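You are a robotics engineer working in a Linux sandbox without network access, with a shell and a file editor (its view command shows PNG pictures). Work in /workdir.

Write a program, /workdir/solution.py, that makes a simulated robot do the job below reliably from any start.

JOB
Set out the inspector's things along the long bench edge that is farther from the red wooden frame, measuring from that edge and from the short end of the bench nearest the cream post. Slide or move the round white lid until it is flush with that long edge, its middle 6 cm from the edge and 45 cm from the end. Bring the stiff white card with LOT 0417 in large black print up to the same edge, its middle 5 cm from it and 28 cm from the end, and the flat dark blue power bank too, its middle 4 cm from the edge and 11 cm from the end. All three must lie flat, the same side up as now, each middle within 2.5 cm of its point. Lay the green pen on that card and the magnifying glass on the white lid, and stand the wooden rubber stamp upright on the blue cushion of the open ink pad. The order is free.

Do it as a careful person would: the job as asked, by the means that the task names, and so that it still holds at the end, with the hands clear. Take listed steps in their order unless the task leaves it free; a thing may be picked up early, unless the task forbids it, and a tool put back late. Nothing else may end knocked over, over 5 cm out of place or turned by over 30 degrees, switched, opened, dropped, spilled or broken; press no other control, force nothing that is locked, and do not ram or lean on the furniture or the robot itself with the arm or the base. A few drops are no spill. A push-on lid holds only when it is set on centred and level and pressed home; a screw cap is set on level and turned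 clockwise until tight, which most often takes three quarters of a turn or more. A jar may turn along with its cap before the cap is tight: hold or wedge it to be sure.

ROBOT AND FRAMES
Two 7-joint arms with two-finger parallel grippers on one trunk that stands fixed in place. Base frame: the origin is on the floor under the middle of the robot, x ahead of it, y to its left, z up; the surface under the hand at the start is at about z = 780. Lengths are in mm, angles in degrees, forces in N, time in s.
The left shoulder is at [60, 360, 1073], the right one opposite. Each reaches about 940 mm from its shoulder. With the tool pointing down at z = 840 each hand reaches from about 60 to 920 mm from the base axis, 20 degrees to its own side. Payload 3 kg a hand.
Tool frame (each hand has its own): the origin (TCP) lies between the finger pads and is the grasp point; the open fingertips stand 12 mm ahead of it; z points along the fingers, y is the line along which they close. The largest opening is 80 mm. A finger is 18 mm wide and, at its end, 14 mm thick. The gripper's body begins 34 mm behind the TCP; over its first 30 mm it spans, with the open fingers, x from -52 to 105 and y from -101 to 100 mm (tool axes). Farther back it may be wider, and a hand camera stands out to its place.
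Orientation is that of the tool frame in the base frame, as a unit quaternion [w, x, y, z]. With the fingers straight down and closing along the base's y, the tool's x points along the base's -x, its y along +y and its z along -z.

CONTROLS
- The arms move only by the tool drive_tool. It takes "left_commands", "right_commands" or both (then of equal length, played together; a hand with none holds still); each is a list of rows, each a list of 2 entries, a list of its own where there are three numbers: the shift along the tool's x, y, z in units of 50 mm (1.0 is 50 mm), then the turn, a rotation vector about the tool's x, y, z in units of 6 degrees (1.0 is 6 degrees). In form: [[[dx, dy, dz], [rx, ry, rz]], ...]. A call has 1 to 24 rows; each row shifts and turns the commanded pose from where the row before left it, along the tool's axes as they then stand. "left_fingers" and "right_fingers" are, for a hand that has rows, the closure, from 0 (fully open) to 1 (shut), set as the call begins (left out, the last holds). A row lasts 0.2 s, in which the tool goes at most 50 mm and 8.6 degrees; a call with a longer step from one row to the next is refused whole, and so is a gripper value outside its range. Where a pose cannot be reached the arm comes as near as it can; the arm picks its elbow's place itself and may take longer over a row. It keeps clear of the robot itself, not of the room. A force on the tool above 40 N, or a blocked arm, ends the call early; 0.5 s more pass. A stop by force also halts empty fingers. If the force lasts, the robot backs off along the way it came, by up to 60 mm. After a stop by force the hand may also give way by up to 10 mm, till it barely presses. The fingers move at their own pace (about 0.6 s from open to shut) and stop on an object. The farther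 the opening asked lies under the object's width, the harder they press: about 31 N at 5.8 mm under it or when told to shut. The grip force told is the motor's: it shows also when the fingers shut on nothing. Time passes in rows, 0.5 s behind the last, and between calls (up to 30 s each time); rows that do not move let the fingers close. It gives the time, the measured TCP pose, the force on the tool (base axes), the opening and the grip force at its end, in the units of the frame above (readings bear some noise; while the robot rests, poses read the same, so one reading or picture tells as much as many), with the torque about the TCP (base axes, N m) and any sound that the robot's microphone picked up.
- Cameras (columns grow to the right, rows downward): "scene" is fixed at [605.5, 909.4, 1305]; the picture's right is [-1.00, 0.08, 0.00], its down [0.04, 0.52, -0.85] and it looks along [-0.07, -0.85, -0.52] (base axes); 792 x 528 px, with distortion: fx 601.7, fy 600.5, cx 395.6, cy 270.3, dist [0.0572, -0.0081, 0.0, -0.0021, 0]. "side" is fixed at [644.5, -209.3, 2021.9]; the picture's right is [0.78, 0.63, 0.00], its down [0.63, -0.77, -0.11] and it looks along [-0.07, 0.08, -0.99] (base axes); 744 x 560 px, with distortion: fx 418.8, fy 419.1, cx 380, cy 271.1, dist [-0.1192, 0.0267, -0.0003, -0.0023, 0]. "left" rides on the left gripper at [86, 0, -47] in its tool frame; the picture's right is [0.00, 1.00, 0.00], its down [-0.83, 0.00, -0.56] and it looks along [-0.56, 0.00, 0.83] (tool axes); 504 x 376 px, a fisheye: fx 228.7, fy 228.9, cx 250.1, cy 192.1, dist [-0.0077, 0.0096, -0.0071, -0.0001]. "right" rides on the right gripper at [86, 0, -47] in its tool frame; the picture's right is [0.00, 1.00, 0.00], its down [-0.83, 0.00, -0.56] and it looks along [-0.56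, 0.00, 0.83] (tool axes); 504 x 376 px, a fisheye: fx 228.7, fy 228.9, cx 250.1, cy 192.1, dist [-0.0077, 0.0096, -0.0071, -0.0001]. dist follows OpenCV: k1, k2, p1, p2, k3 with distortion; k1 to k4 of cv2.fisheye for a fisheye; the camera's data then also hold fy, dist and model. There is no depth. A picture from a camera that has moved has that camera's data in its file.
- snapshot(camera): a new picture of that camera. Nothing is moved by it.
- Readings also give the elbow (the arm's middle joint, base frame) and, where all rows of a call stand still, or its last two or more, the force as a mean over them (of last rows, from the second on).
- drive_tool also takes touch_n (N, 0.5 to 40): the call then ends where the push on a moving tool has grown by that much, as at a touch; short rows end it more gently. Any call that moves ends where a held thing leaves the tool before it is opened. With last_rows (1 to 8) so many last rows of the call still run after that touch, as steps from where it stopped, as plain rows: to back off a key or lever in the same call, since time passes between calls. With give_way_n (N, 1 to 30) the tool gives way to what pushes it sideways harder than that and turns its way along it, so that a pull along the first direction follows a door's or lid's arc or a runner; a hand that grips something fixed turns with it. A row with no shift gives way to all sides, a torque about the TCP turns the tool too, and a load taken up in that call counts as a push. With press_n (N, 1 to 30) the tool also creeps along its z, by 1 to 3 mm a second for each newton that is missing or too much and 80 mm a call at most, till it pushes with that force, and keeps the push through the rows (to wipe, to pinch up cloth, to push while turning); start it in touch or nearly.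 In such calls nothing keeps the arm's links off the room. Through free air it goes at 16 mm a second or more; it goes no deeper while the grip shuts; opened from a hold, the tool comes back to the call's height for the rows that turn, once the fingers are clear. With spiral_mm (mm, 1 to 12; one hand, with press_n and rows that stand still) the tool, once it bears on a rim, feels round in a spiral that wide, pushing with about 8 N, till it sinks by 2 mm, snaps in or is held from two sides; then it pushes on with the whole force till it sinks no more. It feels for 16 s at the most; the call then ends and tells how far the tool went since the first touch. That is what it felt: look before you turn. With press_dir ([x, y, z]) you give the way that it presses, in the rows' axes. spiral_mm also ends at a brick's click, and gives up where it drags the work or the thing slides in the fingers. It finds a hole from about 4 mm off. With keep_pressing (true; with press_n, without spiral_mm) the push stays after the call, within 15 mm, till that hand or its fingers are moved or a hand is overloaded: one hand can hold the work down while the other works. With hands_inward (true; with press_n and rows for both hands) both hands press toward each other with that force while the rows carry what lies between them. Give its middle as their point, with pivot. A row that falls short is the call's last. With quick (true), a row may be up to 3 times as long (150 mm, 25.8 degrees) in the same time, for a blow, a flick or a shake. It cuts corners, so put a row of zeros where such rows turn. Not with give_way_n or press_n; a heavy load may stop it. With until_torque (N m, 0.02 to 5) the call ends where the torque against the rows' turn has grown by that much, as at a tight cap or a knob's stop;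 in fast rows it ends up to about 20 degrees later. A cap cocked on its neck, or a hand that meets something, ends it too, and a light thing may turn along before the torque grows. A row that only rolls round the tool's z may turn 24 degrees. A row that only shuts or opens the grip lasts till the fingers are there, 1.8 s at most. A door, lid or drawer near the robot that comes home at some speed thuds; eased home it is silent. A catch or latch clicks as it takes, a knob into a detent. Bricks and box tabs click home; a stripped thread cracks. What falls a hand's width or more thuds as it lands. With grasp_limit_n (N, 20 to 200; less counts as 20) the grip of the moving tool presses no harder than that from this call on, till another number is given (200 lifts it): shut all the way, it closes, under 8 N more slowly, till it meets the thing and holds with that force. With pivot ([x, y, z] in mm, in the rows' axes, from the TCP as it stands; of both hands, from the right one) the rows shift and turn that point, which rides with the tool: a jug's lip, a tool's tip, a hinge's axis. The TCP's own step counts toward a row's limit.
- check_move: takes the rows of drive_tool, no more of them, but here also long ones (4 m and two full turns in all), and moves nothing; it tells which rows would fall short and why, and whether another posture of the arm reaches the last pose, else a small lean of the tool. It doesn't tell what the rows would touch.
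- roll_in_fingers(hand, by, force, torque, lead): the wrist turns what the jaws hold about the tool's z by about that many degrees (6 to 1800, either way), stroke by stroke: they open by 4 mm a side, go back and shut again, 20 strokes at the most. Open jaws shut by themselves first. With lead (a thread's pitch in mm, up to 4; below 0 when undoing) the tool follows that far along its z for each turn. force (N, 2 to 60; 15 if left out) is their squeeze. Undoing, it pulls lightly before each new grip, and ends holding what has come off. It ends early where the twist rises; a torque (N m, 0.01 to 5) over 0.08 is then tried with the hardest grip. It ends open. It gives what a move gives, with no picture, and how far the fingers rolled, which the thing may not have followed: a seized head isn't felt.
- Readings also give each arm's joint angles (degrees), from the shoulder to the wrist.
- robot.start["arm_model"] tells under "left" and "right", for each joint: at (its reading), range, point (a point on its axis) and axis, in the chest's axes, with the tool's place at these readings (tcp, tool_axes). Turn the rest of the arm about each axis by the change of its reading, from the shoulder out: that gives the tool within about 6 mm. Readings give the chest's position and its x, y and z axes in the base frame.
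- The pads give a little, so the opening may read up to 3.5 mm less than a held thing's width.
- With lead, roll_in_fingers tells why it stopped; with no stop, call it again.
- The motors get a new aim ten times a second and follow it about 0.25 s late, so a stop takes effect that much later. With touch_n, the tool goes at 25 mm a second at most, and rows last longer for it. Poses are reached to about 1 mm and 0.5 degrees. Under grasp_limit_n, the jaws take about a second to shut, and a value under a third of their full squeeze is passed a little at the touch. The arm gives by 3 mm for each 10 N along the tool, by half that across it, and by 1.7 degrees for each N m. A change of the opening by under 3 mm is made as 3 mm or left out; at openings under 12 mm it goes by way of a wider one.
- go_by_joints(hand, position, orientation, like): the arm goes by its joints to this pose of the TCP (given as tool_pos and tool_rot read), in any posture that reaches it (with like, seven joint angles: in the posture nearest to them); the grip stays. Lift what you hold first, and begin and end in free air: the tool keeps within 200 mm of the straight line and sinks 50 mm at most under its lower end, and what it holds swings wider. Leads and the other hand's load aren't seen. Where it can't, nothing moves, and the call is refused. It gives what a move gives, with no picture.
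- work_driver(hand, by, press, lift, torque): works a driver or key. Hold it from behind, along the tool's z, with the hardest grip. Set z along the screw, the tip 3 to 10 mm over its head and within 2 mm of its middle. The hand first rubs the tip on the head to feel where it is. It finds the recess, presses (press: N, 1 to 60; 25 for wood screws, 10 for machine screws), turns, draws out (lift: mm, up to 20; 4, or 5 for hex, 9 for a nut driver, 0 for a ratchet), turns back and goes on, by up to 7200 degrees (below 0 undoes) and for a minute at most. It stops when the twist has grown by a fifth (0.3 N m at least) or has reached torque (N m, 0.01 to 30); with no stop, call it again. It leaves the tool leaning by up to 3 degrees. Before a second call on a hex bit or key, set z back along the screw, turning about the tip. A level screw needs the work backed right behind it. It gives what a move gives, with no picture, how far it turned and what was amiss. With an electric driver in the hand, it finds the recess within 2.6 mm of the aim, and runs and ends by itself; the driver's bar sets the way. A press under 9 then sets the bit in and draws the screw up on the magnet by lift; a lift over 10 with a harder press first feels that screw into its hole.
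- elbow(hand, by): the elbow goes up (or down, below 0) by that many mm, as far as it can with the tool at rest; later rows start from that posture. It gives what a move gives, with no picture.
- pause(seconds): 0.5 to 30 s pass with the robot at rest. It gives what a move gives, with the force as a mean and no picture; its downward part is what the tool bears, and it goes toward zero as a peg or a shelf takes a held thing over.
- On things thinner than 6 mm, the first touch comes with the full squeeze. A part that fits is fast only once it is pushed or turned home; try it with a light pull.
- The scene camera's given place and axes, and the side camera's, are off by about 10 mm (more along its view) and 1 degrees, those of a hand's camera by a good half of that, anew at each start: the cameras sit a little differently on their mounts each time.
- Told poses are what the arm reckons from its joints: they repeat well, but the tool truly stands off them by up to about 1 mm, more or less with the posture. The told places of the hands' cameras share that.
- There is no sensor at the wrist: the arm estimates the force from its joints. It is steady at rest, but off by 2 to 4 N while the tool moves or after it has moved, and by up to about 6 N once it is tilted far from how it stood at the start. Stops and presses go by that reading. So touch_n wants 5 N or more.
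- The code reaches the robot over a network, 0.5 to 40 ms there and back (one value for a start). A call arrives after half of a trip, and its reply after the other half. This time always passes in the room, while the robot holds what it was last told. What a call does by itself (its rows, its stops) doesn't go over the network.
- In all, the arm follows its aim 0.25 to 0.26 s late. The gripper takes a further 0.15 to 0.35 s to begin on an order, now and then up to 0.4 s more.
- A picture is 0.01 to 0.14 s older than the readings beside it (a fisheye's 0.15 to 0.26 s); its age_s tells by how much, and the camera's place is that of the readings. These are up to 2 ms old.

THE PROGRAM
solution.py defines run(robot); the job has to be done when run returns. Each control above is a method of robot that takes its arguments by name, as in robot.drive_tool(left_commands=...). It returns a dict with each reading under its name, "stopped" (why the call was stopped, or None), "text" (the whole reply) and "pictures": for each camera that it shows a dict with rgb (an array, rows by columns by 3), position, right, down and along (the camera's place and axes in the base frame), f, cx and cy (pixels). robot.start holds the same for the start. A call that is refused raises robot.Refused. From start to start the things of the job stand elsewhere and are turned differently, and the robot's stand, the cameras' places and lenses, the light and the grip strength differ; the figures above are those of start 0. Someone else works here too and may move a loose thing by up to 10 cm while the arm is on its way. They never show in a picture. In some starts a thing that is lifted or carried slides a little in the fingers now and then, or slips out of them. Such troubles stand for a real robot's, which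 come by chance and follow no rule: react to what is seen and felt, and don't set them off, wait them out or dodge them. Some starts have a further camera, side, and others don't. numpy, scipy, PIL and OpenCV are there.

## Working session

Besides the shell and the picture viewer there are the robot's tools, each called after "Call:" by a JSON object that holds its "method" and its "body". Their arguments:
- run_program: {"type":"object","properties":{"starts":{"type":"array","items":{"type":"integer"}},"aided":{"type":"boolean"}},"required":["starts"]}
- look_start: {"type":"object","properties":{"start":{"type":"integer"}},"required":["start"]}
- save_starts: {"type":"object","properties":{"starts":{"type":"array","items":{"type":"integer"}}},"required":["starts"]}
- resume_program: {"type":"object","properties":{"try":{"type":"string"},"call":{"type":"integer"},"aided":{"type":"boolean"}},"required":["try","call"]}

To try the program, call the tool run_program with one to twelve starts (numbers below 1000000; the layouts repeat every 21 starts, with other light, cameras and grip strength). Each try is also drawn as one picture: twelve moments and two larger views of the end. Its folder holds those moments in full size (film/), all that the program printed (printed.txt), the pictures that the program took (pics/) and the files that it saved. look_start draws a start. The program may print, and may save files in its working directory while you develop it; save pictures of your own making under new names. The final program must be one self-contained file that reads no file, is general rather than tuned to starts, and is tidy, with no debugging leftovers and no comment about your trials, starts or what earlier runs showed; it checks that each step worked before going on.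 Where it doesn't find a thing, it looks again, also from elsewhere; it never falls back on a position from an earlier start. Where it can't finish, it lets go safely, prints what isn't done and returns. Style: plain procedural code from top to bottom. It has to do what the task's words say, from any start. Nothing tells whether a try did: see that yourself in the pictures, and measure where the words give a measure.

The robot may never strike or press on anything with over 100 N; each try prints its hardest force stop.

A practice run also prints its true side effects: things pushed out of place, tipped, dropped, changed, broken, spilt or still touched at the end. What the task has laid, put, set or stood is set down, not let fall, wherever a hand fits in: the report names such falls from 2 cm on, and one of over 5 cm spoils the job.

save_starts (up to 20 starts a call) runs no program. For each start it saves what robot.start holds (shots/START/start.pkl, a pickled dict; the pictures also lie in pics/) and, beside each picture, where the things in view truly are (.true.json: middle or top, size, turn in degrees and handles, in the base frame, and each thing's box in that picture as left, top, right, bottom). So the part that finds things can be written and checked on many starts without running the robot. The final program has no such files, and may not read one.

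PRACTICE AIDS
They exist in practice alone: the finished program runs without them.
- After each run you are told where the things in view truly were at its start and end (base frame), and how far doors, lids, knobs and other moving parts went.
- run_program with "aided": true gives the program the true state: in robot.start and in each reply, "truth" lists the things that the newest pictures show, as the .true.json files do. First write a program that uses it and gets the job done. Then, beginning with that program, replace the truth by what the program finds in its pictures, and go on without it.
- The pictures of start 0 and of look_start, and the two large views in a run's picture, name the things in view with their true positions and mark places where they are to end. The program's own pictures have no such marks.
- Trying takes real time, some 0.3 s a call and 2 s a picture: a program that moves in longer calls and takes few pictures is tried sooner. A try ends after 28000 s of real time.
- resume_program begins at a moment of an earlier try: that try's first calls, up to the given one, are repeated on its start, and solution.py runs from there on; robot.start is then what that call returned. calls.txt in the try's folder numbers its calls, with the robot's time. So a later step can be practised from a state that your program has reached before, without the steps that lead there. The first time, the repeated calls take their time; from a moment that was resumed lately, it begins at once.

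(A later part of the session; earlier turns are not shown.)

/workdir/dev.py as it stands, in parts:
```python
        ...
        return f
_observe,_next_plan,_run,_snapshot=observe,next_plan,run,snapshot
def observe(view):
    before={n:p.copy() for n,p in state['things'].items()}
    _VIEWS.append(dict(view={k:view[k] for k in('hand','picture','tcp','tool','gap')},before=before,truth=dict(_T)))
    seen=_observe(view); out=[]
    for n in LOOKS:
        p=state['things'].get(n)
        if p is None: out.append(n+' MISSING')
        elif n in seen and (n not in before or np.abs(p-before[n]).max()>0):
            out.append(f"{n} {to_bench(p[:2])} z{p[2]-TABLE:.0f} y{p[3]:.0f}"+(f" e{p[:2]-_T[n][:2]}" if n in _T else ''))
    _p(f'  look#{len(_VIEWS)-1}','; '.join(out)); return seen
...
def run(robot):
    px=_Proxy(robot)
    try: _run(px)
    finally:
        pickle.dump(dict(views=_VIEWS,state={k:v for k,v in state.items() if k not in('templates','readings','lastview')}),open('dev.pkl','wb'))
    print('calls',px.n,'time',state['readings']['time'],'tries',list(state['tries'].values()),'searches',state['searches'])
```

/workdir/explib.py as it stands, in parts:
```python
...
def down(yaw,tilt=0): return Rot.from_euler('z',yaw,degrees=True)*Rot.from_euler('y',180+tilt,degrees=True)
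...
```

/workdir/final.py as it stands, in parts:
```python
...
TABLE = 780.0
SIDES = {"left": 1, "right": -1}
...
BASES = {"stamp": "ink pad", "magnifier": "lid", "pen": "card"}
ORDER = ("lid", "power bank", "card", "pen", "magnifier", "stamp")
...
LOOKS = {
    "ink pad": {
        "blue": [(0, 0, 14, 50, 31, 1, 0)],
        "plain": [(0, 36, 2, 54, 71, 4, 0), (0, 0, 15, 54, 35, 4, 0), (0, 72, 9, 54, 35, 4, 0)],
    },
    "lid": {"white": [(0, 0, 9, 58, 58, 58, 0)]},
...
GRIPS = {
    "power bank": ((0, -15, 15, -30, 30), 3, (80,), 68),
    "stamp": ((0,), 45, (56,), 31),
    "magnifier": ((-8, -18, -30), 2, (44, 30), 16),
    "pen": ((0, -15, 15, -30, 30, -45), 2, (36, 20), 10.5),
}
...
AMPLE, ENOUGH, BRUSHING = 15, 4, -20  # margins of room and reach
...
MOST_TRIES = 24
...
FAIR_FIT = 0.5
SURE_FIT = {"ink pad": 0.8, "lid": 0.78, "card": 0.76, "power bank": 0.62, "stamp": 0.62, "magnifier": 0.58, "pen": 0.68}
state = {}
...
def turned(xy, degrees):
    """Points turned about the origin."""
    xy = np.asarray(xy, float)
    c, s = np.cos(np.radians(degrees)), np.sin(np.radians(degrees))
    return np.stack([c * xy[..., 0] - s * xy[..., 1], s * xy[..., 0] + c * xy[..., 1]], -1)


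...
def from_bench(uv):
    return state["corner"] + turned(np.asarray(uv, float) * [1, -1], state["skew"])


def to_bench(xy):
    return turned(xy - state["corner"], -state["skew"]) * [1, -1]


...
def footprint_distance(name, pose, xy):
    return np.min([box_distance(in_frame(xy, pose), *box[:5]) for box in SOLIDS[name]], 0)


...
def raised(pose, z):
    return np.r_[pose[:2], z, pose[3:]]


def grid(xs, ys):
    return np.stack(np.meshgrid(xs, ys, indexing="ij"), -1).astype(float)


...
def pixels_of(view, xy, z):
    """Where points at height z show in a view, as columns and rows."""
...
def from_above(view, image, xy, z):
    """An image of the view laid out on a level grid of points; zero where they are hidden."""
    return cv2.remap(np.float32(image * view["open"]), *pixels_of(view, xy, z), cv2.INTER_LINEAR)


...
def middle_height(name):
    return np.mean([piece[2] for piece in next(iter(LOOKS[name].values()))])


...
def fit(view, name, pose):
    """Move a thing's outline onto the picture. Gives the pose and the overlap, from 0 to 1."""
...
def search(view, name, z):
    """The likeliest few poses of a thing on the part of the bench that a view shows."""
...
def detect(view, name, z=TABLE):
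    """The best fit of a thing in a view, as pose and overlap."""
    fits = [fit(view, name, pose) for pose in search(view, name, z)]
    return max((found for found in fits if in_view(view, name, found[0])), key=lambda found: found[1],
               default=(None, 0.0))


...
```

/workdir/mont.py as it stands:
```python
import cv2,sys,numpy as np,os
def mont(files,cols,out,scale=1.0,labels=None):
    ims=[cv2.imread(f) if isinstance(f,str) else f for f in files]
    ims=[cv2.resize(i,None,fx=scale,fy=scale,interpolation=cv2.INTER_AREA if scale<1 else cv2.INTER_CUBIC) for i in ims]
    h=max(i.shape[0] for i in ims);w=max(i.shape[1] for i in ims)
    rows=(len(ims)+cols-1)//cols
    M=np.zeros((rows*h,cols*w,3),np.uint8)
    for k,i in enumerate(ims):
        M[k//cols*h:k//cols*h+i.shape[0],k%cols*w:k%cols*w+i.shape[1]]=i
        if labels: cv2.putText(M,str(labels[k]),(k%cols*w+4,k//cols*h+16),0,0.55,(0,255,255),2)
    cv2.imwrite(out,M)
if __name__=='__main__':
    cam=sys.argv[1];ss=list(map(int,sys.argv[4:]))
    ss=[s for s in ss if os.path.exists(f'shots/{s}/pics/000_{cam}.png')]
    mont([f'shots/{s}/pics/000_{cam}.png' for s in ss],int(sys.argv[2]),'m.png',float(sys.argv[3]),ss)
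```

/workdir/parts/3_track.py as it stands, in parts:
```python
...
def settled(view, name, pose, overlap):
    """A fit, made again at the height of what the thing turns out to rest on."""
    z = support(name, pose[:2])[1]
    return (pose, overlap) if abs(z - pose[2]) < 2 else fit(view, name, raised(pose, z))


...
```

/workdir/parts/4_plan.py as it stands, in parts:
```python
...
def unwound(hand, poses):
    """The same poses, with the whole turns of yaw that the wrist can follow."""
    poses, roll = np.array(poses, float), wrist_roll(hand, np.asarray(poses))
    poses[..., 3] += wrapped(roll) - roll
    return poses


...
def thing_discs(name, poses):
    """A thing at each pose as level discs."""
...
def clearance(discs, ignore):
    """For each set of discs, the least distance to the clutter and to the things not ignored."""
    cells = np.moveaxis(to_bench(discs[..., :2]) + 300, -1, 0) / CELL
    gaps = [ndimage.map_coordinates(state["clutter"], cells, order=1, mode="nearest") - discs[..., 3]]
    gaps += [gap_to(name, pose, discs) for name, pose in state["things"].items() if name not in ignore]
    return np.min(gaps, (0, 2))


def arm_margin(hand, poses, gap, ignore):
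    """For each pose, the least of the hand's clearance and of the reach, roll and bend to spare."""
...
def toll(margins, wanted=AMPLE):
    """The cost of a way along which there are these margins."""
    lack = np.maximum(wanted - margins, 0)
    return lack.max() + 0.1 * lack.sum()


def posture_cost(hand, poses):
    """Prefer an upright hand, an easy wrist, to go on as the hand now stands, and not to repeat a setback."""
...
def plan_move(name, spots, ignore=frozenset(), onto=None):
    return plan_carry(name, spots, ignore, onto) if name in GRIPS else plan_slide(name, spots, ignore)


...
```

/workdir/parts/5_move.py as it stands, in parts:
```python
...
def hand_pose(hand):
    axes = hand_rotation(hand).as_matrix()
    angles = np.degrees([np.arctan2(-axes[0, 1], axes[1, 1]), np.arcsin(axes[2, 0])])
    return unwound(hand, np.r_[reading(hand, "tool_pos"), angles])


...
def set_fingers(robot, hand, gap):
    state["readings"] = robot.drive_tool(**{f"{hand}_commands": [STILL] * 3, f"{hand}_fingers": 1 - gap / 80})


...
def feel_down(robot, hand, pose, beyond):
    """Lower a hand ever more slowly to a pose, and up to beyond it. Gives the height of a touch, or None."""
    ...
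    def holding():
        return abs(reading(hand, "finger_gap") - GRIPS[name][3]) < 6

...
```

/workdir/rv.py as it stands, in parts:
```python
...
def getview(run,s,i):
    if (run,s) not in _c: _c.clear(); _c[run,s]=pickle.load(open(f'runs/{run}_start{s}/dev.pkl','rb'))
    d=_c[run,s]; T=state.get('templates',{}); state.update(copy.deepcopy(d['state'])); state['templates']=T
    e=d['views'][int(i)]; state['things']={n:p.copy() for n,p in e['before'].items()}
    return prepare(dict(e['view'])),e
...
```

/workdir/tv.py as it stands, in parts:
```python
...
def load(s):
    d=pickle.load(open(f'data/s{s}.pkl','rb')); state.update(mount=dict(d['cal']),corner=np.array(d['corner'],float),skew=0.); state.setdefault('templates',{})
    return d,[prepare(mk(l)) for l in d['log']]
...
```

View /workdir/m.png

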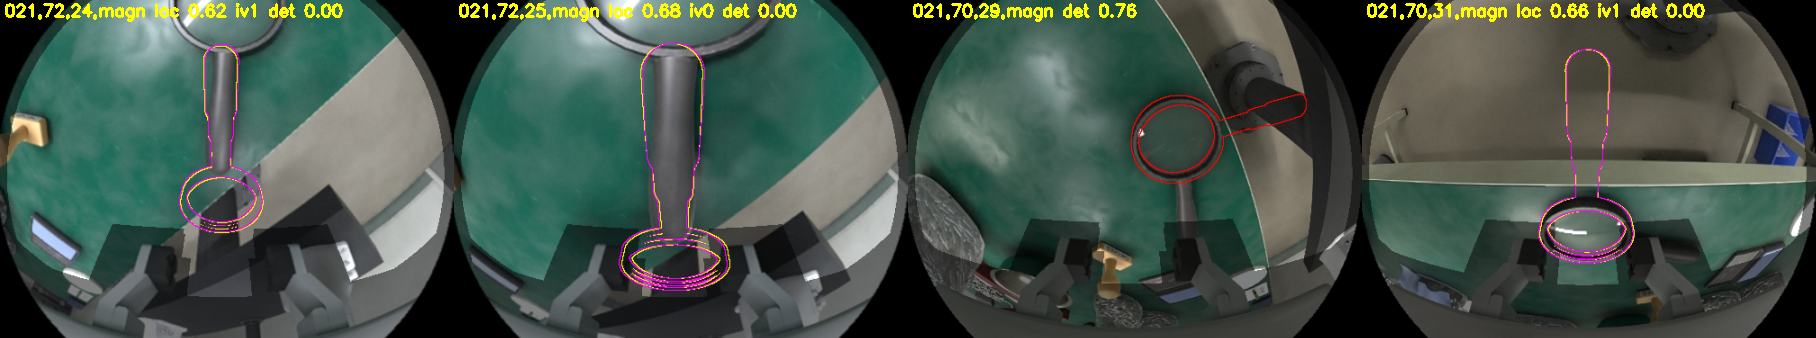

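```bash
cd /workdir && n=$(grep -n "PLAN stamp" runs/021_start73/dev.txt | head -1 | cut -d: -f1); sed -n "$n,+30p" runs/021_start73/dev.txt | cut -c1-200; grep -B7 -A4 "STOP stopped" runs/021_start73/dev.txt | cut -c1-220 | head -14;  grep -B9 -A4 "passed its limit" runs/021_start76/dev.txt | cut -c1-220 | head -16
```

```text
PLAN stamp left m12.7 c13.9 from [251.7 685.5] [ 59.4   9.5 -20. ] to [231.9 558.2] [ 73.4 -14.8 -20. ] spot [231.9 558.2] 270 ('route', [[200.0, 685.0], [200.0, 558.0]], 89) 0.4s
    186 t389 r n23  [ 330.6 -579.9 1050.2] F [ 0.1 -0.4 -0.8] gap 43.9 q7 -28.9  
    187 t394 l n24 {'left_fingers': 0.30000000000000004} [ 551.8 -118.7  925.8] F [0.2 1.2 0. ] gap 56.1 q7 70.3  
    188 t396 l n7 {'left_fingers': 0.30000000000000004} [ 602.3 -235.7  905.3] F [-0.1  0.6 -0.8] gap 56.1 q7 71.0  
  look#34 stamp [252.8 688.9] z0 y294 e[-1.2 -1.4]
PLAN stamp left m11.3 c14.8 from [252.8 688.9] [ 59.4   9.  -20. ] to [231.9 558.2] [ 73.4 -14.8 -20. ] spot [231.9 558.2] 270 ('route', [[200.0, 689.0], [200.0, 558.0]], 89) 0.4s
    190 t398 l n3 {'left_fingers': 0.30000000000000004} [ 604.  -239.4  904.9] F [ 1.   0.9 -1.4] gap 56.1 q7 71.2  
    191 t399 l n1 {'touch_n': 9} [ 602.4 -239.4  890.1] F [ 0.4 -0.2  0.6] gap 56.1 q7 71.0  
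  close#35 stamp True score 0.76 shift 0.6 true 1.9
    193 t402 l n2 {'touch_n': 9} [ 602.5 -239.3  863.7] F [-0.1  1.2  0.5] gap 56.1 q7 71.7  
    194 t404 l n7 {'touch_n': 9} [ 603.1 -239.3  846.7] F [0.3 1.  1.3] gap 56.1 q7 72.4  
    195 t406 l n7 {'touch_n': 5} [ 602.9 -239.8  838.9] F [1.3 1.  0.3] gap 56.1 q7 72.6  
    196 t407 l n3 {'left_fingers': 1.0} [ 602.9 -239.6  839. ] F [1.2 0.9 0.4] gap 29.7 q7 72.6  
      TRUE stamp [ 604. -239.  819.  116.    0.] -> [ 604. -239.  849.  116.    1.]
    197 t408 l n4  [ 602.7 -239.5  869.1] F [ 0.8  1.  -2.1] gap 29.7 q7 71.0  
      TRUE stamp [ 604. -239.  849.  116.    1.] -> [ 500. -235.  795.  108.   89.]
    198 t410 l n13  [ 548.7 -177.2  869.6] F [ 0.6  0.8 -0.7] gap 0.0 q7 67.2 STOP stopped in row 7 (left hand): the held thing left the tool; the commanded pose is now the measured one 
    199 t412 l n3 {'left_fingers': 0.30000000000000004} [ 548.6 -177.   869.7] F [ 0.6  0.9 -1. ] gap 56.4 q7 67.3  
    200 t413 l n4  [ 548.7 -176.8  904.7] F [ 1.1 -0.9 -1.8] gap 56.4 q7 65.7  
    201 t414 l n3  [ 548.6 -176.9  904.6] F [ 0.4 -0.6 -1.7] gap 56.4 q7 65.7  
  look#36 ink pad [234.7 560.6] z0 y91 e[-1.4 -1.1]; stamp MISSING
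    203 t423 l n24  [ 415.1  429.5 1019.7] F [-0.4  0.3 -0.8] gap 56.4 q7 -1.3  
    204 t425 l n9  [ 331.4  581.4 1048.8] F [ 1.6  0.7 -0.3] gap 56.4 q7 -20.2  
    205 t430 r n18 {'right_fingers': 0} [ 460.2 -176.9 1009.3] F [-1.   0.5 -0.5] gap 79.9 q7 20.5  
  look#37 stamp MISSING
    207 t433 r n10 {'right_fingers': 0} [ 499.8 -177.5  970.4] F [-0.7  0.7 -1. ] gap 79.9 q7 71.2  
  look#38 ink pad [236.  558.4] z0 y90 e[-0.1  1.1]; stamp MISSING
    209 t438 r n10 {'right_fingers': 0} [ 460.2 -171.  1039.9] F [-1.   1.4 -1.5] gap 79.9 q7 20.8  
  look#39 stamp MISSING
    211 t442 r n13 {'right_fingers': 0} [ 500.  -170.3  980.7] F [-1.1  0.5 -0.3] gap 79.9 q7 91.5  
  look#40 ink pad [236.  558.1] z0 y90 e[-0.1  1.3]; stamp MISSING
PLAN lid left m29.3 c0.3 from [ 81.9 428.4] [21.5  0.   0. ] to [ 60.9 449.1] [21.5  0.   0. ] spot [ 64.7 445.4] 0  0.0s
    64 t158 l n3 {'left_fingers': 1.0} [431.1  20.7 904.9] F [-1.  -0.5 -0.4] gap 0.0 q7 44.5  
    65 t161 l n5 {'touch_n': 9} [432.4  20.9 821.9] F [1.1 1.6 1.3] gap 0.0 q7 48.2  
  close#9 lid True score 0.88 shift 1.5 true 1.7
    67 t164 l n6 {'touch_n': 9} [431.9  21.4 808.8] F [1.1 1.6 1.4] gap 0.0 q7 49.4  
    68 t166 l n10 {'touch_n': 5} [431.3  21.2 802. ] F [0.8 0.8 1.1] gap 0.0 q7 48.8 TOUCH 
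      TRUE lid [426.  17. 785.  91.   0.] -> [424.  13. 785.  92.   0.]
    69 t168 l n14  [422.6  11.  802.3] F [0.4 1.6 0. ] gap 0.0 q7 51.1 STOP stopped in row 10 (left hand): the force on the tool passed its limit at 40 N (the readings are from after the 
    70 t171 l n8  [422.7  11.1 904.7] F [ 0.5  0.2 -1.2] gap 0.0 q7 46.3  
    71 t172 l n3  [413.9   3.6 904.9] F [ 1.5  1.1 -0.8] gap 0.0 q7 47.7  
  look#10 lid [ 73.5 437.6] z0 y0 e[-0.7 -1.2]
PLAN lid left m28.9 c1.6 from [ 78.2 433.2] [ 21.5 -30.    0. ] to [ 60.6 449.4] [ 21.5 -30.    0. ] spot [ 63.8 446.5] 0  0.0s
--
    193 t402 l n2 {'touch_n': 9} [ 602.5 -239.3  863.7] F [-0.1  1.2  0.5] gap 56.1 q7 71.7  
    76 t178 l n4  [575.6 256.  825.5] F [-0.5 -0.6 -2.5] gap 67.7 q7 -82.3  
      TRUE power bank [575. 253. 818.  90.   0.] -> [390. 390. 816.  90.   1.]
    77 t181 l n13  [390.7 392.8 823.4] F [ 1.7 -0.8 -1.5] gap 67.7 q7 -96.3  
      TRUE power bank [390. 390. 816.  90.   1.] -> [390. 389. 811.  90.   0.]
    78 t182 l n2 {'touch_n': 9} [390.7 391.6 819.2] F [ 1.8 -0.9 -1. ] gap 67.7 q7 -96.3  
    79 t183 l n1 {'touch_n': 9} [390.7 391.6 819.2] F [ 1.8 -0.9 -1. ] gap 67.7 q7 -96.3  
      TRUE power bank [390. 389. 811.  90.   0.] -> [390. 391. 794.  90.   1.]
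    80 t184 l n7 {'touch_n': 9} [390.5 393.6 801.5] F [ 0.  -0.4 -1.2] gap 67.7 q7 -102.8  
      TRUE power bank [390. 391. 794.  90.   1.] -> [391. 389. 788.  89.   0.]
    81 t186 l n10 {'touch_n': 5} [391.5 392.5 795.4] F [-0.4 -0.1 -0.9] gap 67.7 q7 -102.9 STOP stopped in row 8 (left hand): the force on the tool passed its limit at 40 N (the readings are from after the  
    82 t188 l n3 {'left_fingers': 0.0} [391.5 392.5 795.4] F [1.8 0.1 1. ] gap 79.6 q7 -103.0  
    83 t191 l n8  [390.7 392.1 904.9] F [ 0.1 -1.  -0.3] gap 79.6 q7 -89.0  
    84 t192 l n3  [391.9 392.9 904.9] F [-0.4 -1.4  0.4] gap 79.6 q7 -89.1  
  look#12 power bank [ 41.  110.1] z0 y89 e[0.5 3. ]
```

View /workdir/runs/021_start73/film.png

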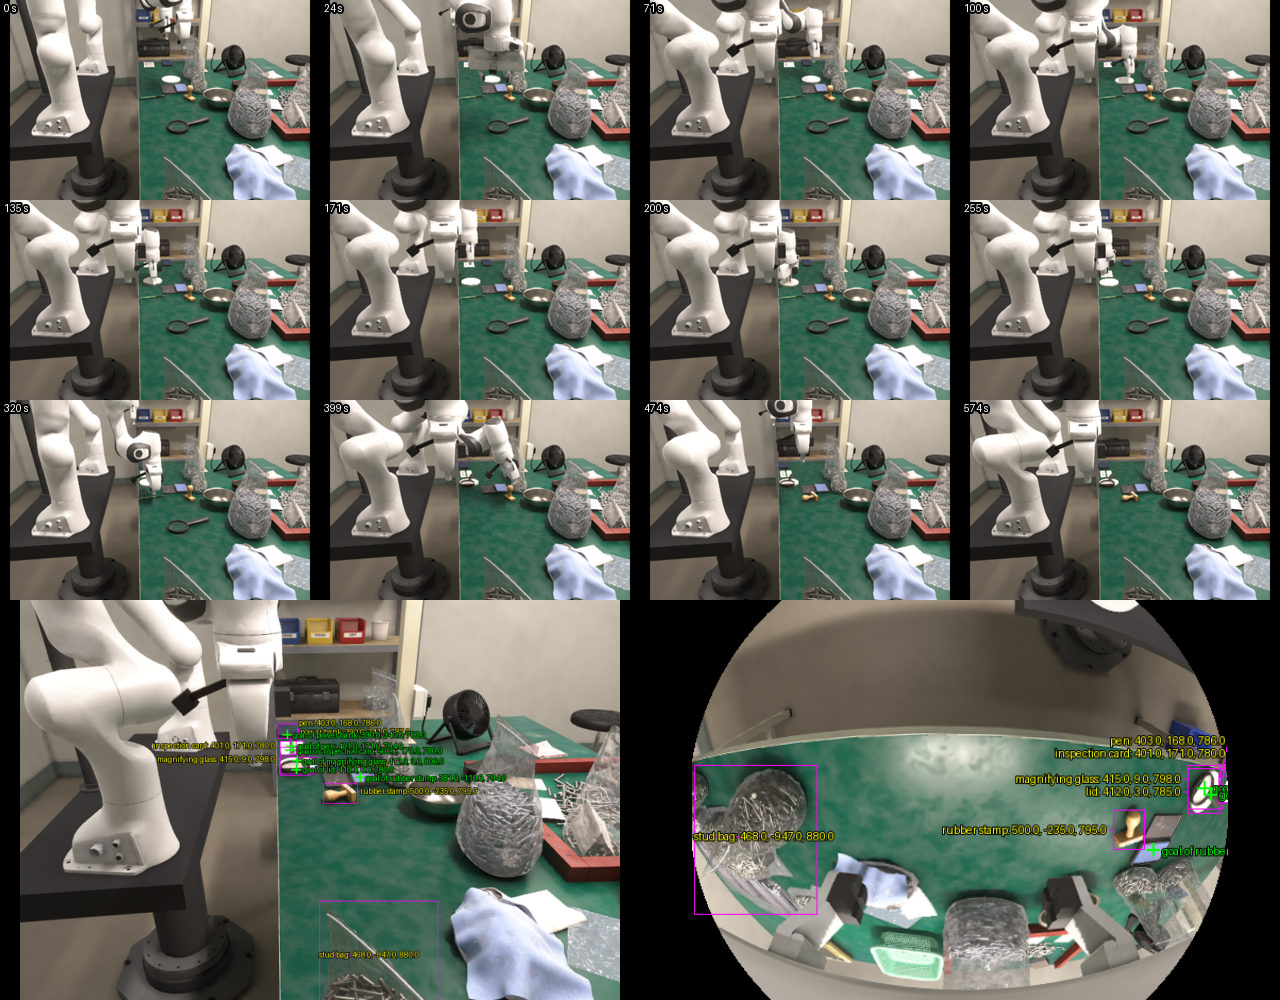

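```bash
cd /workdir && rm -rf parts_v2 && cp -r parts parts_v2 && python3 - <<'EOF'
import glob,re,pickle,numpy as np
from final import *
np.set_printoptions(suppress=True,precision=1,linewidth=200)
d=pickle.load(open(sorted(glob.glob('shots/*/start.pkl'))[0],'rb'))
for j in d['arm_model']['right'].get('joints',[]) if isinstance(d['arm_model']['right'],dict) else []: print({k:np.round(v,2).tolist() if k!='name' else v for k,v in j.items()})
print(d['arm_model']['right'].keys())
# slides in the fingers: change of (thing - tcp) while held
for f in sorted(glob.glob('runs/0[12]*/dev.txt')):
    L=open(f).read().splitlines(); prev=None
    for i,l in enumerate(L[:-1]):
        m=re.match(r'\s+TRUE (.*?) \[(.*?)\] -> \[(.*?)\]',l)
        t=re.search(r'\[([^\]]*)\] F .* gap (\S+)',L[i+1])
        if l.startswith('PLAN'): prev=None
        if m and t and m.group(1) in GRIPS and abs(float(t.group(2))-GRIPS[m.group(1)][3])<5 and 'fingers' not in L[i+1]:
            b=np.array(m.group(3).split(),float); p=np.array(t.group(1).split(),float); r=np.array([np.linalg.norm(b[:2]-p[:2]),b[2]-p[2],b[4] if m.group(1)!='pen' else 0])
            if prev is not None and (np.abs(r-prev)>(4,3,4)).any(): print(f[5:-8],m.group(1),prev,r)
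            prev=r
EOF
```

```text
dict_keys(['at', 'range', 'point', 'axis', 'slides', 'tcp', 'tool_axes'])
013_start16 magnifier [ 7.2 -5.9  5. ] [ 6.4 -4.9  0. ]
013_start18 stamp [  2.3 -19.8   0. ] [  2.5 -32.5   1. ]
018_start46 magnifier [ 7.1 -4.9  1. ] [ 6.  -6.2  7. ]
018_start46 magnifier [ 6.3 -6.6  6. ] [ 6.1 -4.3  0. ]
018_start47 power bank [ 2.7 -6.9  0. ] [  2.6 -11.    1. ]
019_start54 magnifier [ 8.5 -6.7  5. ] [ 8.2 -5.   0. ]
020_start63 magnifier [ 7.9 -4.8  1. ] [ 6.4 -7.1  8. ]
020_start63 magnifier [ 7.5 -6.5  6. ] [ 7.3 -4.9  0. ]
020_start67 power bank [ 0.5 -7.   1. ] [  0.5 -10.2   1. ]
```

```bash
cd /workdir && python3 - <<'EOF'
import pickle,cv2,numpy as np
from rv import *
out=[]
for i in (36,37,38,39,40,41):
    v,e=getview('021','73',i); c,r=pixels_of(v,np.array([[500.,-235]]),795); c,r=int(c[0]),int(r[0])
    im=cv2.copyMakeBorder(v['picture']['rgb'][...,::-1],70,70,70,70,cv2.BORDER_CONSTANT)[r:r+140,c:c+140]
    out.append(cv2.resize(im,None,fx=2.5,fy=2.5,interpolation=cv2.INTER_CUBIC))
mont(out,3,'m.png',1,[str(i) for i in range(36,42)])
EOF
```

```text
Traceback (most recent call last):
  File "<stdin>", line 7, in <module>
cv2.error: OpenCV(4.12.0) /io/opencv/modules/imgproc/src/resize.cpp:4208: error: (-215:Assertion failed) !ssize.empty() in function 'resize'
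```

View /workdir/m.png

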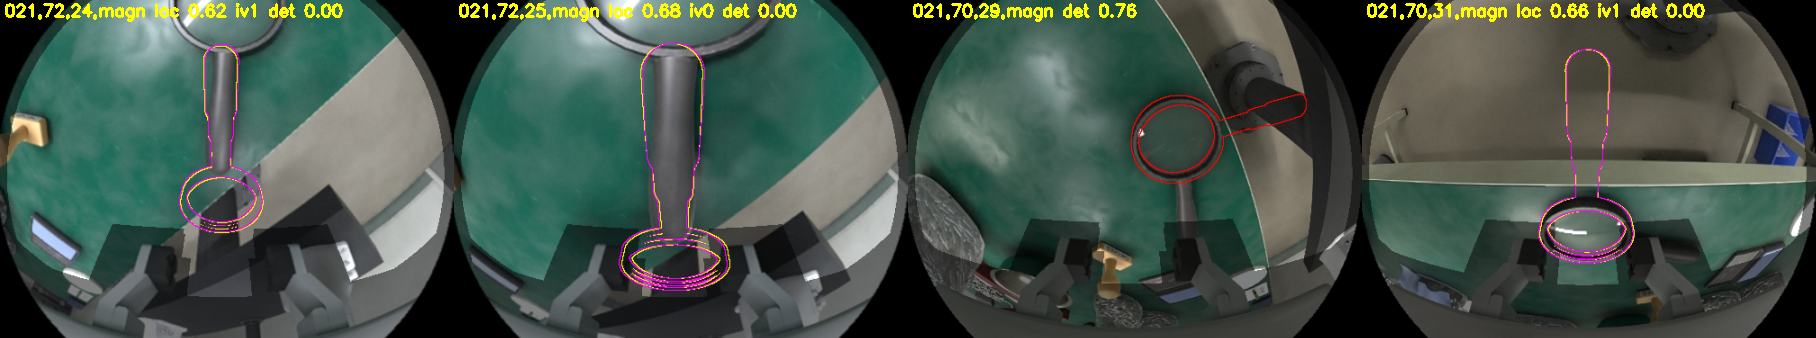

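```bash
cd /workdir && python3 - <<'EOF'
import pickle,cv2,numpy as np,glob
from rv import *
out=[];lab=[]
for i in range(36,52):
    v,e=getview('021','73',i); c,r=pixels_of(v,np.array([[500.,-235]]),795); c,r=int(c[0]),int(r[0])
    if not(20<c<480 and 20<r<300) or np.linalg.norm(v['origin']-[500,-235,795])>340: continue
    im=cv2.copyMakeBorder(v['picture']['rgb'][...,::-1],60,60,60,60,cv2.BORDER_CONSTANT)[r:r+120,c:c+120]
    out.append(cv2.resize(im,None,fx=2.5,fy=2.5,interpolation=cv2.INTER_CUBIC)); lab.append(f"{i} {v['origin']-[500,-235,795]}")
mont(out[:8],4,'m.png',1,lab)
d=pickle.load(open(sorted(glob.glob('shots/*/start.pkl'))[0],'rb'))
for k,x in d['arm_model']['right'].items(): print(k,np.round(x,2).tolist())
import json
for t in json.load(open(sorted(glob.glob('shots/*/pics/*side.true.json'))[0])) if isinstance(json.load(open(sorted(glob.glob('shots/*/pics/*side.true.json'))[0])),list) else json.load(open(sorted(glob.glob('shots/*/pics/*side.true.json'))[0]))['things']:
    if 'stamp' in t['name']: print(t)
EOF
```

```text
at [12.38, 3.4, 4.72, 127.35, -0.34, 49.21, 17.3]
range [[-164.0, 164.0], [-99.0, 99.0], [-164.0, 164.0], [6.0, 174.0], [-164.0, 164.0], [-33.0, 179.0], [-209.0, 119.0]]
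point [[60.0, -360.0, 0.0], [60.0, -360.0, 0.0], [78.3, -356.0, 315.4], [157.0, -331.8, 310.6], [486.3, -229.6, 122.5], [486.3, -229.6, 122.5], [570.4, -203.3, 15.6]]
axis [[0.0, 0.0, 1.0], [-0.21, 0.98, 0.0], [0.06, 0.01, 1.0], [-0.29, 0.96, 0.0], [0.72, 0.23, -0.65], [-0.3, 0.95, 0.0], [0.0, 0.0, -1.0]]Traceback (most recent call last):
  File "<stdin>", line 11, in <module>
    return _wrapfunc(a, 'round', decimals=decimals, out=out)
    return _wrapit(obj, method, *args, **kwds)
    result = getattr(arr, method)(*args, **kwds)
numpy._core._exceptions._UFuncOutputCastingError: Cannot cast ufunc 'multiply' output from dtype('float64') to dtype('bool') with casting rule 'same_kind'
```

View /workdir/m.png

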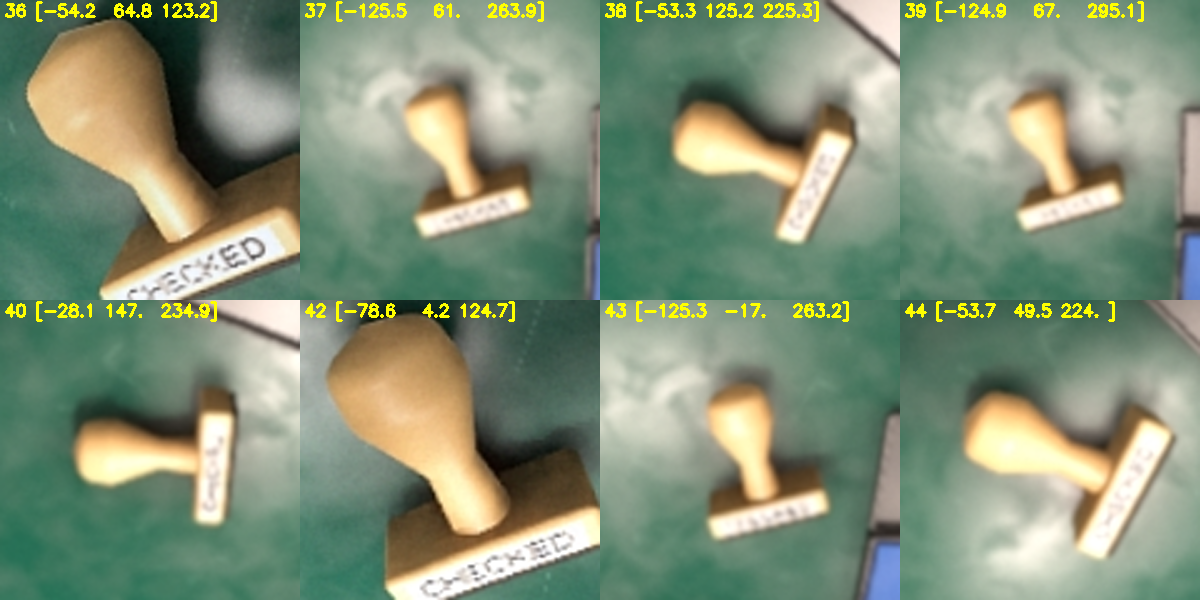

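```bash
cd /workdir && ls parts && grep -n "^def \|^# ---" parts/3_track.py parts/4_plan.py | cut -d: -f1,3 | head -8 && cat > /tmp/sub.py <<'EOF'
import glob
def sub(a,b,n=1):
    fs=[f for f in sorted(glob.glob('/workdir/parts/*.py')) if a in open(f).read()]
    assert sum(open(f).read().count(a) for f in fs)==n,(a,fs)
    for f in fs:
        s=open(f).read(); open(f,'w').write(s.replace(a,b))
EOF
cat > /tmp/e.py <<'EOF'
from sub import sub
sub('''ORDER = ("lid", "power bank", "card", "pen", "magnifier", "stamp")
''','''ORDER = ("lid", "power bank", "card", "pen", "magnifier", "stamp")
THINGS = ("ink pad", *ORDER)
FALLEN = "fallen stamp"  # the stamp on its side counts as a thing of its own, with its origin in the knob
TWINS = {"stamp": FALLEN, FALLEN: "stamp"}
LOOSE = {*BASES, FALLEN}
''')
sub('''    "magnifier": {
        "dark": [(52.5''','''    FALLEN: {
        "pale": [(-48, 0, z, 8.5, 31, 2, 0) for z in (2, 9, 15, 21, 28)]
        + [(x, 0, 15 + rise * r, share * r, share * r, share * r, 0)
           for x, r in ((0, 15.5), (-9, 13.5), (-18, 10), (-27, 7.5), (-36, 8))
           for rise, share in ((-0.7, 0.7), (0, 1), (0.7, 0.7))],
    },
    "magnifier": {
        "dark": [(52.5''')
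sub('''    "magnifier": [(52.5, 0, 42, 42, 42, 16)''','''    FALLEN: [(-49, 0, 10, 31, 2, 30), (-12, 0, 28, 15.5, 15, 31)],
    "magnifier": [(52.5, 0, 42, 42, 42, 16)''')
sub('''SYMMETRY = {"ink pad": 360, "lid": 10, "card": 180, "power bank": 180, "stamp": 180, "magnifier": 360, "pen": 360}''',
'''SYMMETRY = {**dict.fromkeys(LOOKS, 360), "lid": 10, "card": 180, "power bank": 180, "stamp": 180}''')
sub('''    "stamp": ((0,), 45, (56,), 31),
''','''    "stamp": ((0,), 45, (56,), 31),
    FALLEN: ((0,), 3, (56,), 31),
''')
sub('''SURE_FIT = {"ink pad": 0.8, "lid": 0.78, "card": 0.76, "power bank": 0.62, "stamp": 0.62, "magnifier": 0.58, "pen": 0.68}''',
'''SURE_FIT = {"ink pad": 0.8, "lid": 0.78, "card": 0.76, "power bank": 0.62, "stamp": 0.62, FALLEN: 0.66,
            "magnifier": 0.58, "pen": 0.68}''')
sub('''"lime": lime, "white": white, "wood": wood,
''','''"lime": lime, "white": white,
        "wood": wood, "pale": np.maximum(wood, white),
''')
sub('''    view["usable"] = {"white": view["open"] & on_bench if shaded else view["open"], "wood": view["open"] & on_bench,
                      "blue": no_stamp, "lime": no_stamp, **dict.fromkeys(("plain", "dark", "navy"), no_stamp & on_bench)}
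''','''    view["usable"] = {
        "white": view["open"] & on_bench if shaded else view["open"], "blue": no_stamp, "lime": no_stamp,
        **dict.fromkeys(("wood", "pale"), view["open"] & on_bench),
        **dict.fromkeys(("plain", "dark", "navy"), no_stamp & on_bench),
    }
''')
sub('''def in_view(view, name, pose):
    """Whether a thing at this pose and its surroundings would show, and steeply enough."""
    points = grid(np.arange(-120, 121, 5), np.arange(-120, 121, 5))
    around = footprint_distance(name, np.zeros(4), points) < 10
    shown = from_above(view, 1, pose[:2] + turned(points, pose[3]), pose[2] + middle_height(name))
    sight = view["origin"] - pose[:3]
    return shown[around].mean() > 0.85 and sight[2] > 0.55 * np.linalg.norm(sight)
''','''def footprint_points(name, pose, border):
    """A row of points that cover a thing's footprint and a border around it."""
    points = grid(np.arange(-120, 121, 5), np.arange(-120, 121, 5))
    return pose[:2] + turned(points[None, footprint_distance(name, np.zeros(4), points) < border], pose[3])


def in_view(view, name, pose):
    """Whether a thing at this pose and its surroundings would show, and steeply enough."""
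    shown = from_above(view, 1, footprint_points(name, pose, 10), pose[2] + middle_height(name))
    sight = view["origin"] - pose[:3]
    return shown.mean() > 0.85 and sight[2] > 0.55 * np.linalg.norm(sight)
''')
sub('''    for other in state["things"].keys() & BASES.keys() if name not in BASES else ():''','''    for other in () if name in LOOSE else state["things"].keys() & LOOSE:''')
sub('''    return pose, float(0.65 * overlaps[0] + 0.35 * overlaps[-1])
''','''    overlap = 0.65 * overlaps[0] + 0.35 * overlaps[-1]
    if name == "magnifier":  # its ring or its handle alone fits well, and beyond the edge nothing tells against it
        overlap *= (to_bench(footprint_points(name, pose, 0)) > -5).all(-1).mean()
    return pose, float(overlap)
''')
sub('''    sightings = []
    for name in LOOKS:''','''    sightings = []
    for name in THINGS:''')
sub('''    if name in BASES:
        for other, pose in state["things"].items():
            if other not in BASES and''','''    if name in LOOSE:
        for other, pose in state["things"].items():
            if other not in LOOSE and''')
sub('''    things, seen = state["things"], set()
    for name in LOOKS:
        known =''','''    things, seen = state["things"], {}
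    for name in LOOKS:
        twin = TWINS.get(name)
        if twin in things and not in_view(view, twin, things[twin]):
            continue
        known =''')
sub('''        taken = pose is not None and name not in BASES and any(
            footprint_distance(other, things[other], pose[:2]) < 0 for other in things
            if other != name and other not in BASES)
        if found or (overlap > SURE_FIT[name] and not taken):
''','''        taken = pose is not None and name not in LOOSE and any(
            footprint_distance(other, things[other], pose[:2]) < 0 for other in things.keys() - LOOSE - {name})
        if (found or (overlap > SURE_FIT[name] and not taken)) and overlap > seen.get(twin, 0):
            things.pop(twin, None)
''')
sub('''            seen.add(name)
''','''            seen[name] = overlap
''')
sub('''def is_done(name):''','''def is_found(name):
    return name in state["things"] or TWINS.get(name) in state["things"]


def is_done(name):''')
sub('''def making_room(name, waiting):''','''def righting_arc(hand, pose):
    """The poses in which a hand takes the fallen stamp by its knob and leans over till it stands."""
    swing = np.array([0, 0, 10, 20, 30, 45, 60, 75, 85, 85])
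    z = pose[2] + 15 * np.cos(np.radians(swing)) + 59 * np.sin(np.radians(swing)) + np.r_[3, [12] * 8, 0]
    arc = np.repeat(unwound(hand, [[*pose, 0]]), len(swing), 0)
    arc[:, 2], arc[:, 4] = z, 42 - swing
    return arc


def plan_righting():
    """Plan to stand the fallen stamp up where it lies or, if that is awkward, to lay it somewhere better."""
    pose = state["things"][FALLEN]

    def righting(at):
        room = min(clearance(thing_discs(FALLEN, at[None]), {FALLEN})[0],
                   clearance(thing_discs("stamp", at[None] + [0, 0, 0, 90]), {FALLEN})[0], to_bench(at[:2])[0] - 40)
        plans = []
        for hand in SIDES:
            arc = righting_arc(hand, at)
            margins = np.minimum(arm_margin(hand, arc, GRIPS[FALLEN][2][0], {FALLEN}), room)
            plans.append({
                "cost": toll(margins) + posture_cost(hand, arc)[0], "margin": margins.min(), "name": FALLEN,
                "hand": hand, "start": arc[0], "route": list(arc[1:-1]), "end": arc[-1], "spot": at,
                "gap": GRIPS[FALLEN][2][0]})
        return min(plans, key=lambda plan: plan["cost"])

    here, spots = righting(pose), []
    if here["margin"] >= ENOUGH and is_fresh(here):
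        return here
    for u, v, yaw in product((90, 150), range(620, 1000, 60), range(0, 360, 20)):
        spot = np.r_[from_bench((u, v)), TABLE, yaw]
        spots.append(np.r_[spot, 2 * righting(spot)["cost"] + 0.02 * np.linalg.norm(spot[:2] - pose[:2])])
    return plan_move(FALLEN, np.array(sorted(spots, key=lambda spot: spot[4])[:20]))


def making_room(name, waiting):''')
sub(" and is_fresh(here)","")
sub('''                return other_plan
    return max(''','''                return other_plan
    if FALLEN in state["things"] and state["tries"][FALLEN] < MOST_TRIES:
        plans.append(plan_righting())
    return max(''')
sub('''        if name in state["things"]:
            return True
    return False''','''        if is_found(name):
            return True
    return False''')
sub('''[name for name in LOOKS if name not in state["things"] and name not in given_up]''','''[name for name in THINGS if not is_found(name) and name not in given_up]''')
sub('''"tries": dict.fromkeys(ORDER, 0)''','''"tries": dict.fromkeys(LOOKS, 0)''')
sub('''"seen": set(), "templates": {}, "clutter"''','''"seen": {}, "templates": {}, "clutter"''')
sub('''    """Grip a thing, carry it low, and set it down. False if the way was barred; it is then put back."""''',
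'''    """Grip a thing, carry it low, and set it down. False if the grip failed or the way was barred."""''')
sub('''    touch = feel_down(robot, hand, pick, 0)
    if touch is not None and touch > pick[2] + 3:
        return False
    set_fingers(robot, hand, 0)
    barred = False
    if holding():
''','''    feel_down(robot, hand, pick, 0)
    if hand_pose(hand)[2] > pick[2] + 3:
        return False
    set_fingers(robot, hand, 0)
    barred = not holding()
    if holding():
''')
sub('''[raised(at, route[0][2]) for at in passed[::-1]]''','''[raised(at, max(at[2], route[0][2])) for at in passed[::-1]]''')
EOF
cd /tmp && python3 e.py && cd /workdir && python3 - <<'EOF'
s=open('dev.py').read()
s=s.replace("_observe,_next_plan,_run,_snapshot=observe,next_plan,run,snapshot","""_observe,_next_plan,_run,_snapshot=observe,next_plan,run,snapshot
_agreed=agreed_sightings; _SURVEY=[]
def agreed_sightings(views):
    _SURVEY[:]=[{k:v[k] for k in('hand','picture','tcp','tool','gap')} for v in views]
    return _agreed(views)""")
s=s.replace("dict(views=_VIEWS,","dict(views=_VIEWS,survey=_SURVEY,")
s=s.replace("        if p is None: out.append(n+' MISSING')\n","        if p is None:\n            if n!=FALLEN and not is_found(n): out.append(n+' MISSING')\n")
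s=s.replace("""y{p[3]:.0f}"+(f""","""y{p[3]:.0f}"+(f" s{seen[n]:.2f}" if n==FALLEN else '')+(f""")
open('dev.py','w').write(s)
EOF
python3 build.py dev; cat > tf.py <<'EOF'
"""upright against fallen scores in stored views"""
from rv import *
import glob,re
def one(a):
    run,s=a; d=pickle.load(open(f'runs/{run}_start{s}/dev.pkl','rb')); out=[]
    for i in range(len(d['views'])):
        e=d['views'][i]; t=e['truth'].get('stamp')
        if t is None: continue
        v,e=getview(run,s,i); state['things'].pop(FALLEN,None)
        up=np.r_[t[:2],t[2]-39,t[3]]
        if t[4]<30 and (t[2]>840 or not in_view(v,'stamp',up)): 
            if 'close' not in e and i%3==0: out.append((run,s,i,'none',0,0,detect(v,FALLEN)[1]))
            continue
        if t[4]>30 and not in_view(v,'stamp',raised(up,TABLE)): continue
        pu,su=detect(v,'stamp')
        if su>FAIR_FIT: pu,su=settled(v,'stamp',pu,su)
        if t[4]<30: su=max(su,fit(v,'stamp',up)[1])
        pf,sf=detect(v,FALLEN)
        if sf>FAIR_FIT: pf,sf=settled(v,FALLEN,pf,sf)
        out.append((run,s,i,'up' if t[4]<30 else 'lying',np.linalg.norm(v['origin']-t[:3]),su,sf,*(() if t[4]<30 or pf is None else (pf,))))
    return out
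if __name__=='__main__':
    import multiprocessing as mp
    A=[tuple(re.match(r'runs/(\d+)_start(\d+)',f).groups()) for p in sys.argv[1:] for f in sorted(glob.glob(f'runs/{p}/dev.pkl'))]
    R=sum(mp.Pool(2).map(one,A,1),[])
    U=[r for r in R if r[3]=='up']; N=[r for r in R if r[3]=='none']; Y=[r for r in R if r[3]=='lying']
    if U: print('upright views',len(U),'su-sf pct',np.percentile([r[5]-r[6] for r in U],[0,1,5,25,50]).round(2).tolist()); [print(' ',*r[:3],f'd{r[4]:.0f} {r[5]:.2f} {r[6]:.2f}') for r in sorted(U,key=lambda r:r[5]-r[6])[:12]]
    if N: print('no stamp',len(N),[(r[:3],round(r[6],2)) for r in sorted(N,key=lambda r:-r[6])[:5]])
    if Y: print('lying',len(Y)); [print(' ',*r[:3],f'd{r[4]:.0f} up {r[5]:.2f} fallen {r[6]:.2f}',*r[7:]) for r in sorted(Y,key=lambda r:r[6]-r[5])[:25]]
EOF
time python3 tf.py '021_start7[3-9]' '021_start6*'
```

```text
1_head.py
2_vision.py
3_track.py
4_plan.py
5_move.py
parts/3_track.py:# ---------------------------------------------------------------- keeping track of the things
parts/3_track.py:def support(name, xy)
parts/3_track.py:def settled(view, name, pose, overlap)
parts/3_track.py:def miss(view, name)
parts/3_track.py:def observe(view)
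parts/3_track.py:def is_done(name)
parts/3_track.py:def is_ready(name)
parts/4_plan.py:# ---------------------------------------------------------------- room and reach
1163 lines
upright views 49 su-sf pct [0.04, 0.05, 0.07, 0.14, 0.26]
  021 73 35 d135 0.77 0.72
  021 79 31 d290 0.89 0.82
  021 65 33 d287 0.88 0.81
  021 75 30 d276 0.88 0.81
  021 73 34 d145 0.79 0.71
  021 79 27 d143 0.86 0.77
  021 79 19 d224 0.89 0.80
  021 65 12 d129 0.87 0.77
  021 65 9 d140 0.89 0.78
  021 79 28 d133 0.87 0.76
  021 65 11 d139 0.90 0.77
  021 75 27 d149 0.85 0.72
no stamp 47 [(('021', '78', 33), 0.62), (('021', '74', 36), 0.61), (('021', '75', 12), 0.54), (('021', '60', 24), 0.54), (('021', '76', 36), 0.52)]
lying 19
  021 73 42 d147 up 0.61 fallen 0.88 [ 480.3 -243.5  780.   198.7]
  021 73 39 d327 up 0.50 fallen 0.80 [ 482.  -242.   780.   199.4]
  021 73 43 d292 up 0.54 fallen 0.86 [ 481.4 -241.   780.   198.8]
  021 73 45 d328 up 0.44 fallen 0.79 [ 482.3 -242.4  780.   199. ]
  021 73 57 d244 up 0.54 fallen 0.89 [ 482.  -240.5  780.   198.2]
  021 73 37 d298 up 0.47 fallen 0.84 [ 482. -242.  780.  199.]
  021 73 48 d386 up 0.52 fallen 0.90 [ 480.9 -242.   780.   198.2]
  021 73 58 d294 up 0.51 fallen 0.88 [ 481.4 -240.9  780.   198.3]
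  021 73 44 d236 up 0.35 fallen 0.76 [ 481.1 -240.6  780.   195.5]
  021 73 49 d379 up 0.47 fallen 0.89 [ 481.5 -240.3  780.   198.2]
  021 73 46 d278 up 0.41 fallen 0.86 [ 481.1 -239.9  780.   196.7]
  021 73 38 d263 up 0.37 fallen 0.82 [ 481.6 -240.5  780.   197.6]
  021 73 36 d149 up 0.41 fallen 0.87 [ 480.8 -242.4  780.   197.5]
  021 73 60 d285 up 0.44 fallen 0.90 [ 481.1 -242.4  780.   198.3]
  021 73 56 d283 up 0.43 fallen 0.91 [ 481.  -242.3  780.   198.6]
  021 73 40 d278 up 0.37 fallen 0.87 [ 480.8 -240.1  780.   197.4]
  021 73 55 d379 up 0.39 fallen 0.91 [ 484.2 -245.4  780.   197.8]
  021 73 61 d377 up 0.37 fallen 0.92 [ 481.5 -242.8  780.   199.1]
  021 73 51 d519 up 0.35 fallen 0.90 [ 482.3 -241.2  780.   198.4]
real	2m11.691s
user	4m18.154s
sys	0m1.097s
```

Call:
{"method": "resume_program", "body": {"try": "021_start73", "call": 201, "aided": true}}

```text
start 73: the program ran to its end; ended at 632 s after 94 calls; force stops 1, the hardest at 40 N; side effects: none; picture: runs/022_start73/film.png
truly, at the start (base frame, mm): lid middle [550.0, 40.0, 785.0], turned 90.0 degrees; bare bench strip top [480.0, -170.0, 780.0], turned 90.0 degrees; inspection card middle [431.0, 376.0, 780.0], turned 90.0 degrees; power bank middle [564.0, 389.0, 787.0], turned 90.0 degrees; pen middle [418.0, -203.0, 785.0], turned 8.0 degrees; magnifying glass middle [551.0, -474.0, 789.0], turned -162.0 degrees; rubber stamp middle [604.0, -238.0, 819.0], turned 116.0 degrees; ink pad top [586.0, -110.0, 794.0], turned 90.0 degrees; green-slip bag middle [685.0, -102.0, 895.0], turned 90.0 degrees; ink pad middle [550.0, -110.0, 788.0], turned 90.0 degrees; blue-slip bag middle [685.0, 62.0, 910.0], turned 90.0 degrees; black desk fan plug middle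 [844.0, 205.0, 915.0], turned 90.0 degrees; steel bowl middle [730.0, -310.0, 809.0], turned 90.0 degrees; rejected pin middle [716.0, -310.0, 788.0], turned 84.0 degrees; rejected pin middle [730.0, -308.0, 788.0], turned -85.0 degrees; rejected pin middle [744.0, -313.0, 788.0], turned 98.0 degrees
truly, at the end (base frame, mm): lid middle [412.0, 3.0, 785.0], turned 92.0 degrees; bare bench strip top [480.0, -170.0, 780.0], turned 90.0 degrees; inspection card middle [401.0, 171.0, 780.0], turned 91.0 degrees; power bank middle [390.0, 341.0, 787.0], turned 90.0 degrees; pen middle [403.0, 168.0, 786.0], turned 91.0 degrees; magnifying glass middle [415.0, 9.0, 798.0], turned -105.0 degrees; rubber stamp middle [582.0, -106.0, 833.0], turned 90.0 degrees; ink pad top [586.0, -110.0, 794.0], turned 90.0 degrees; stud bag middle [468.0, -947.0, 880.0], turned 90.0 degrees
All six things are set out.
calls 94 time 631.7 tries [0, 0, 0, 0, 3, 5, 0, 0] searches 0
```

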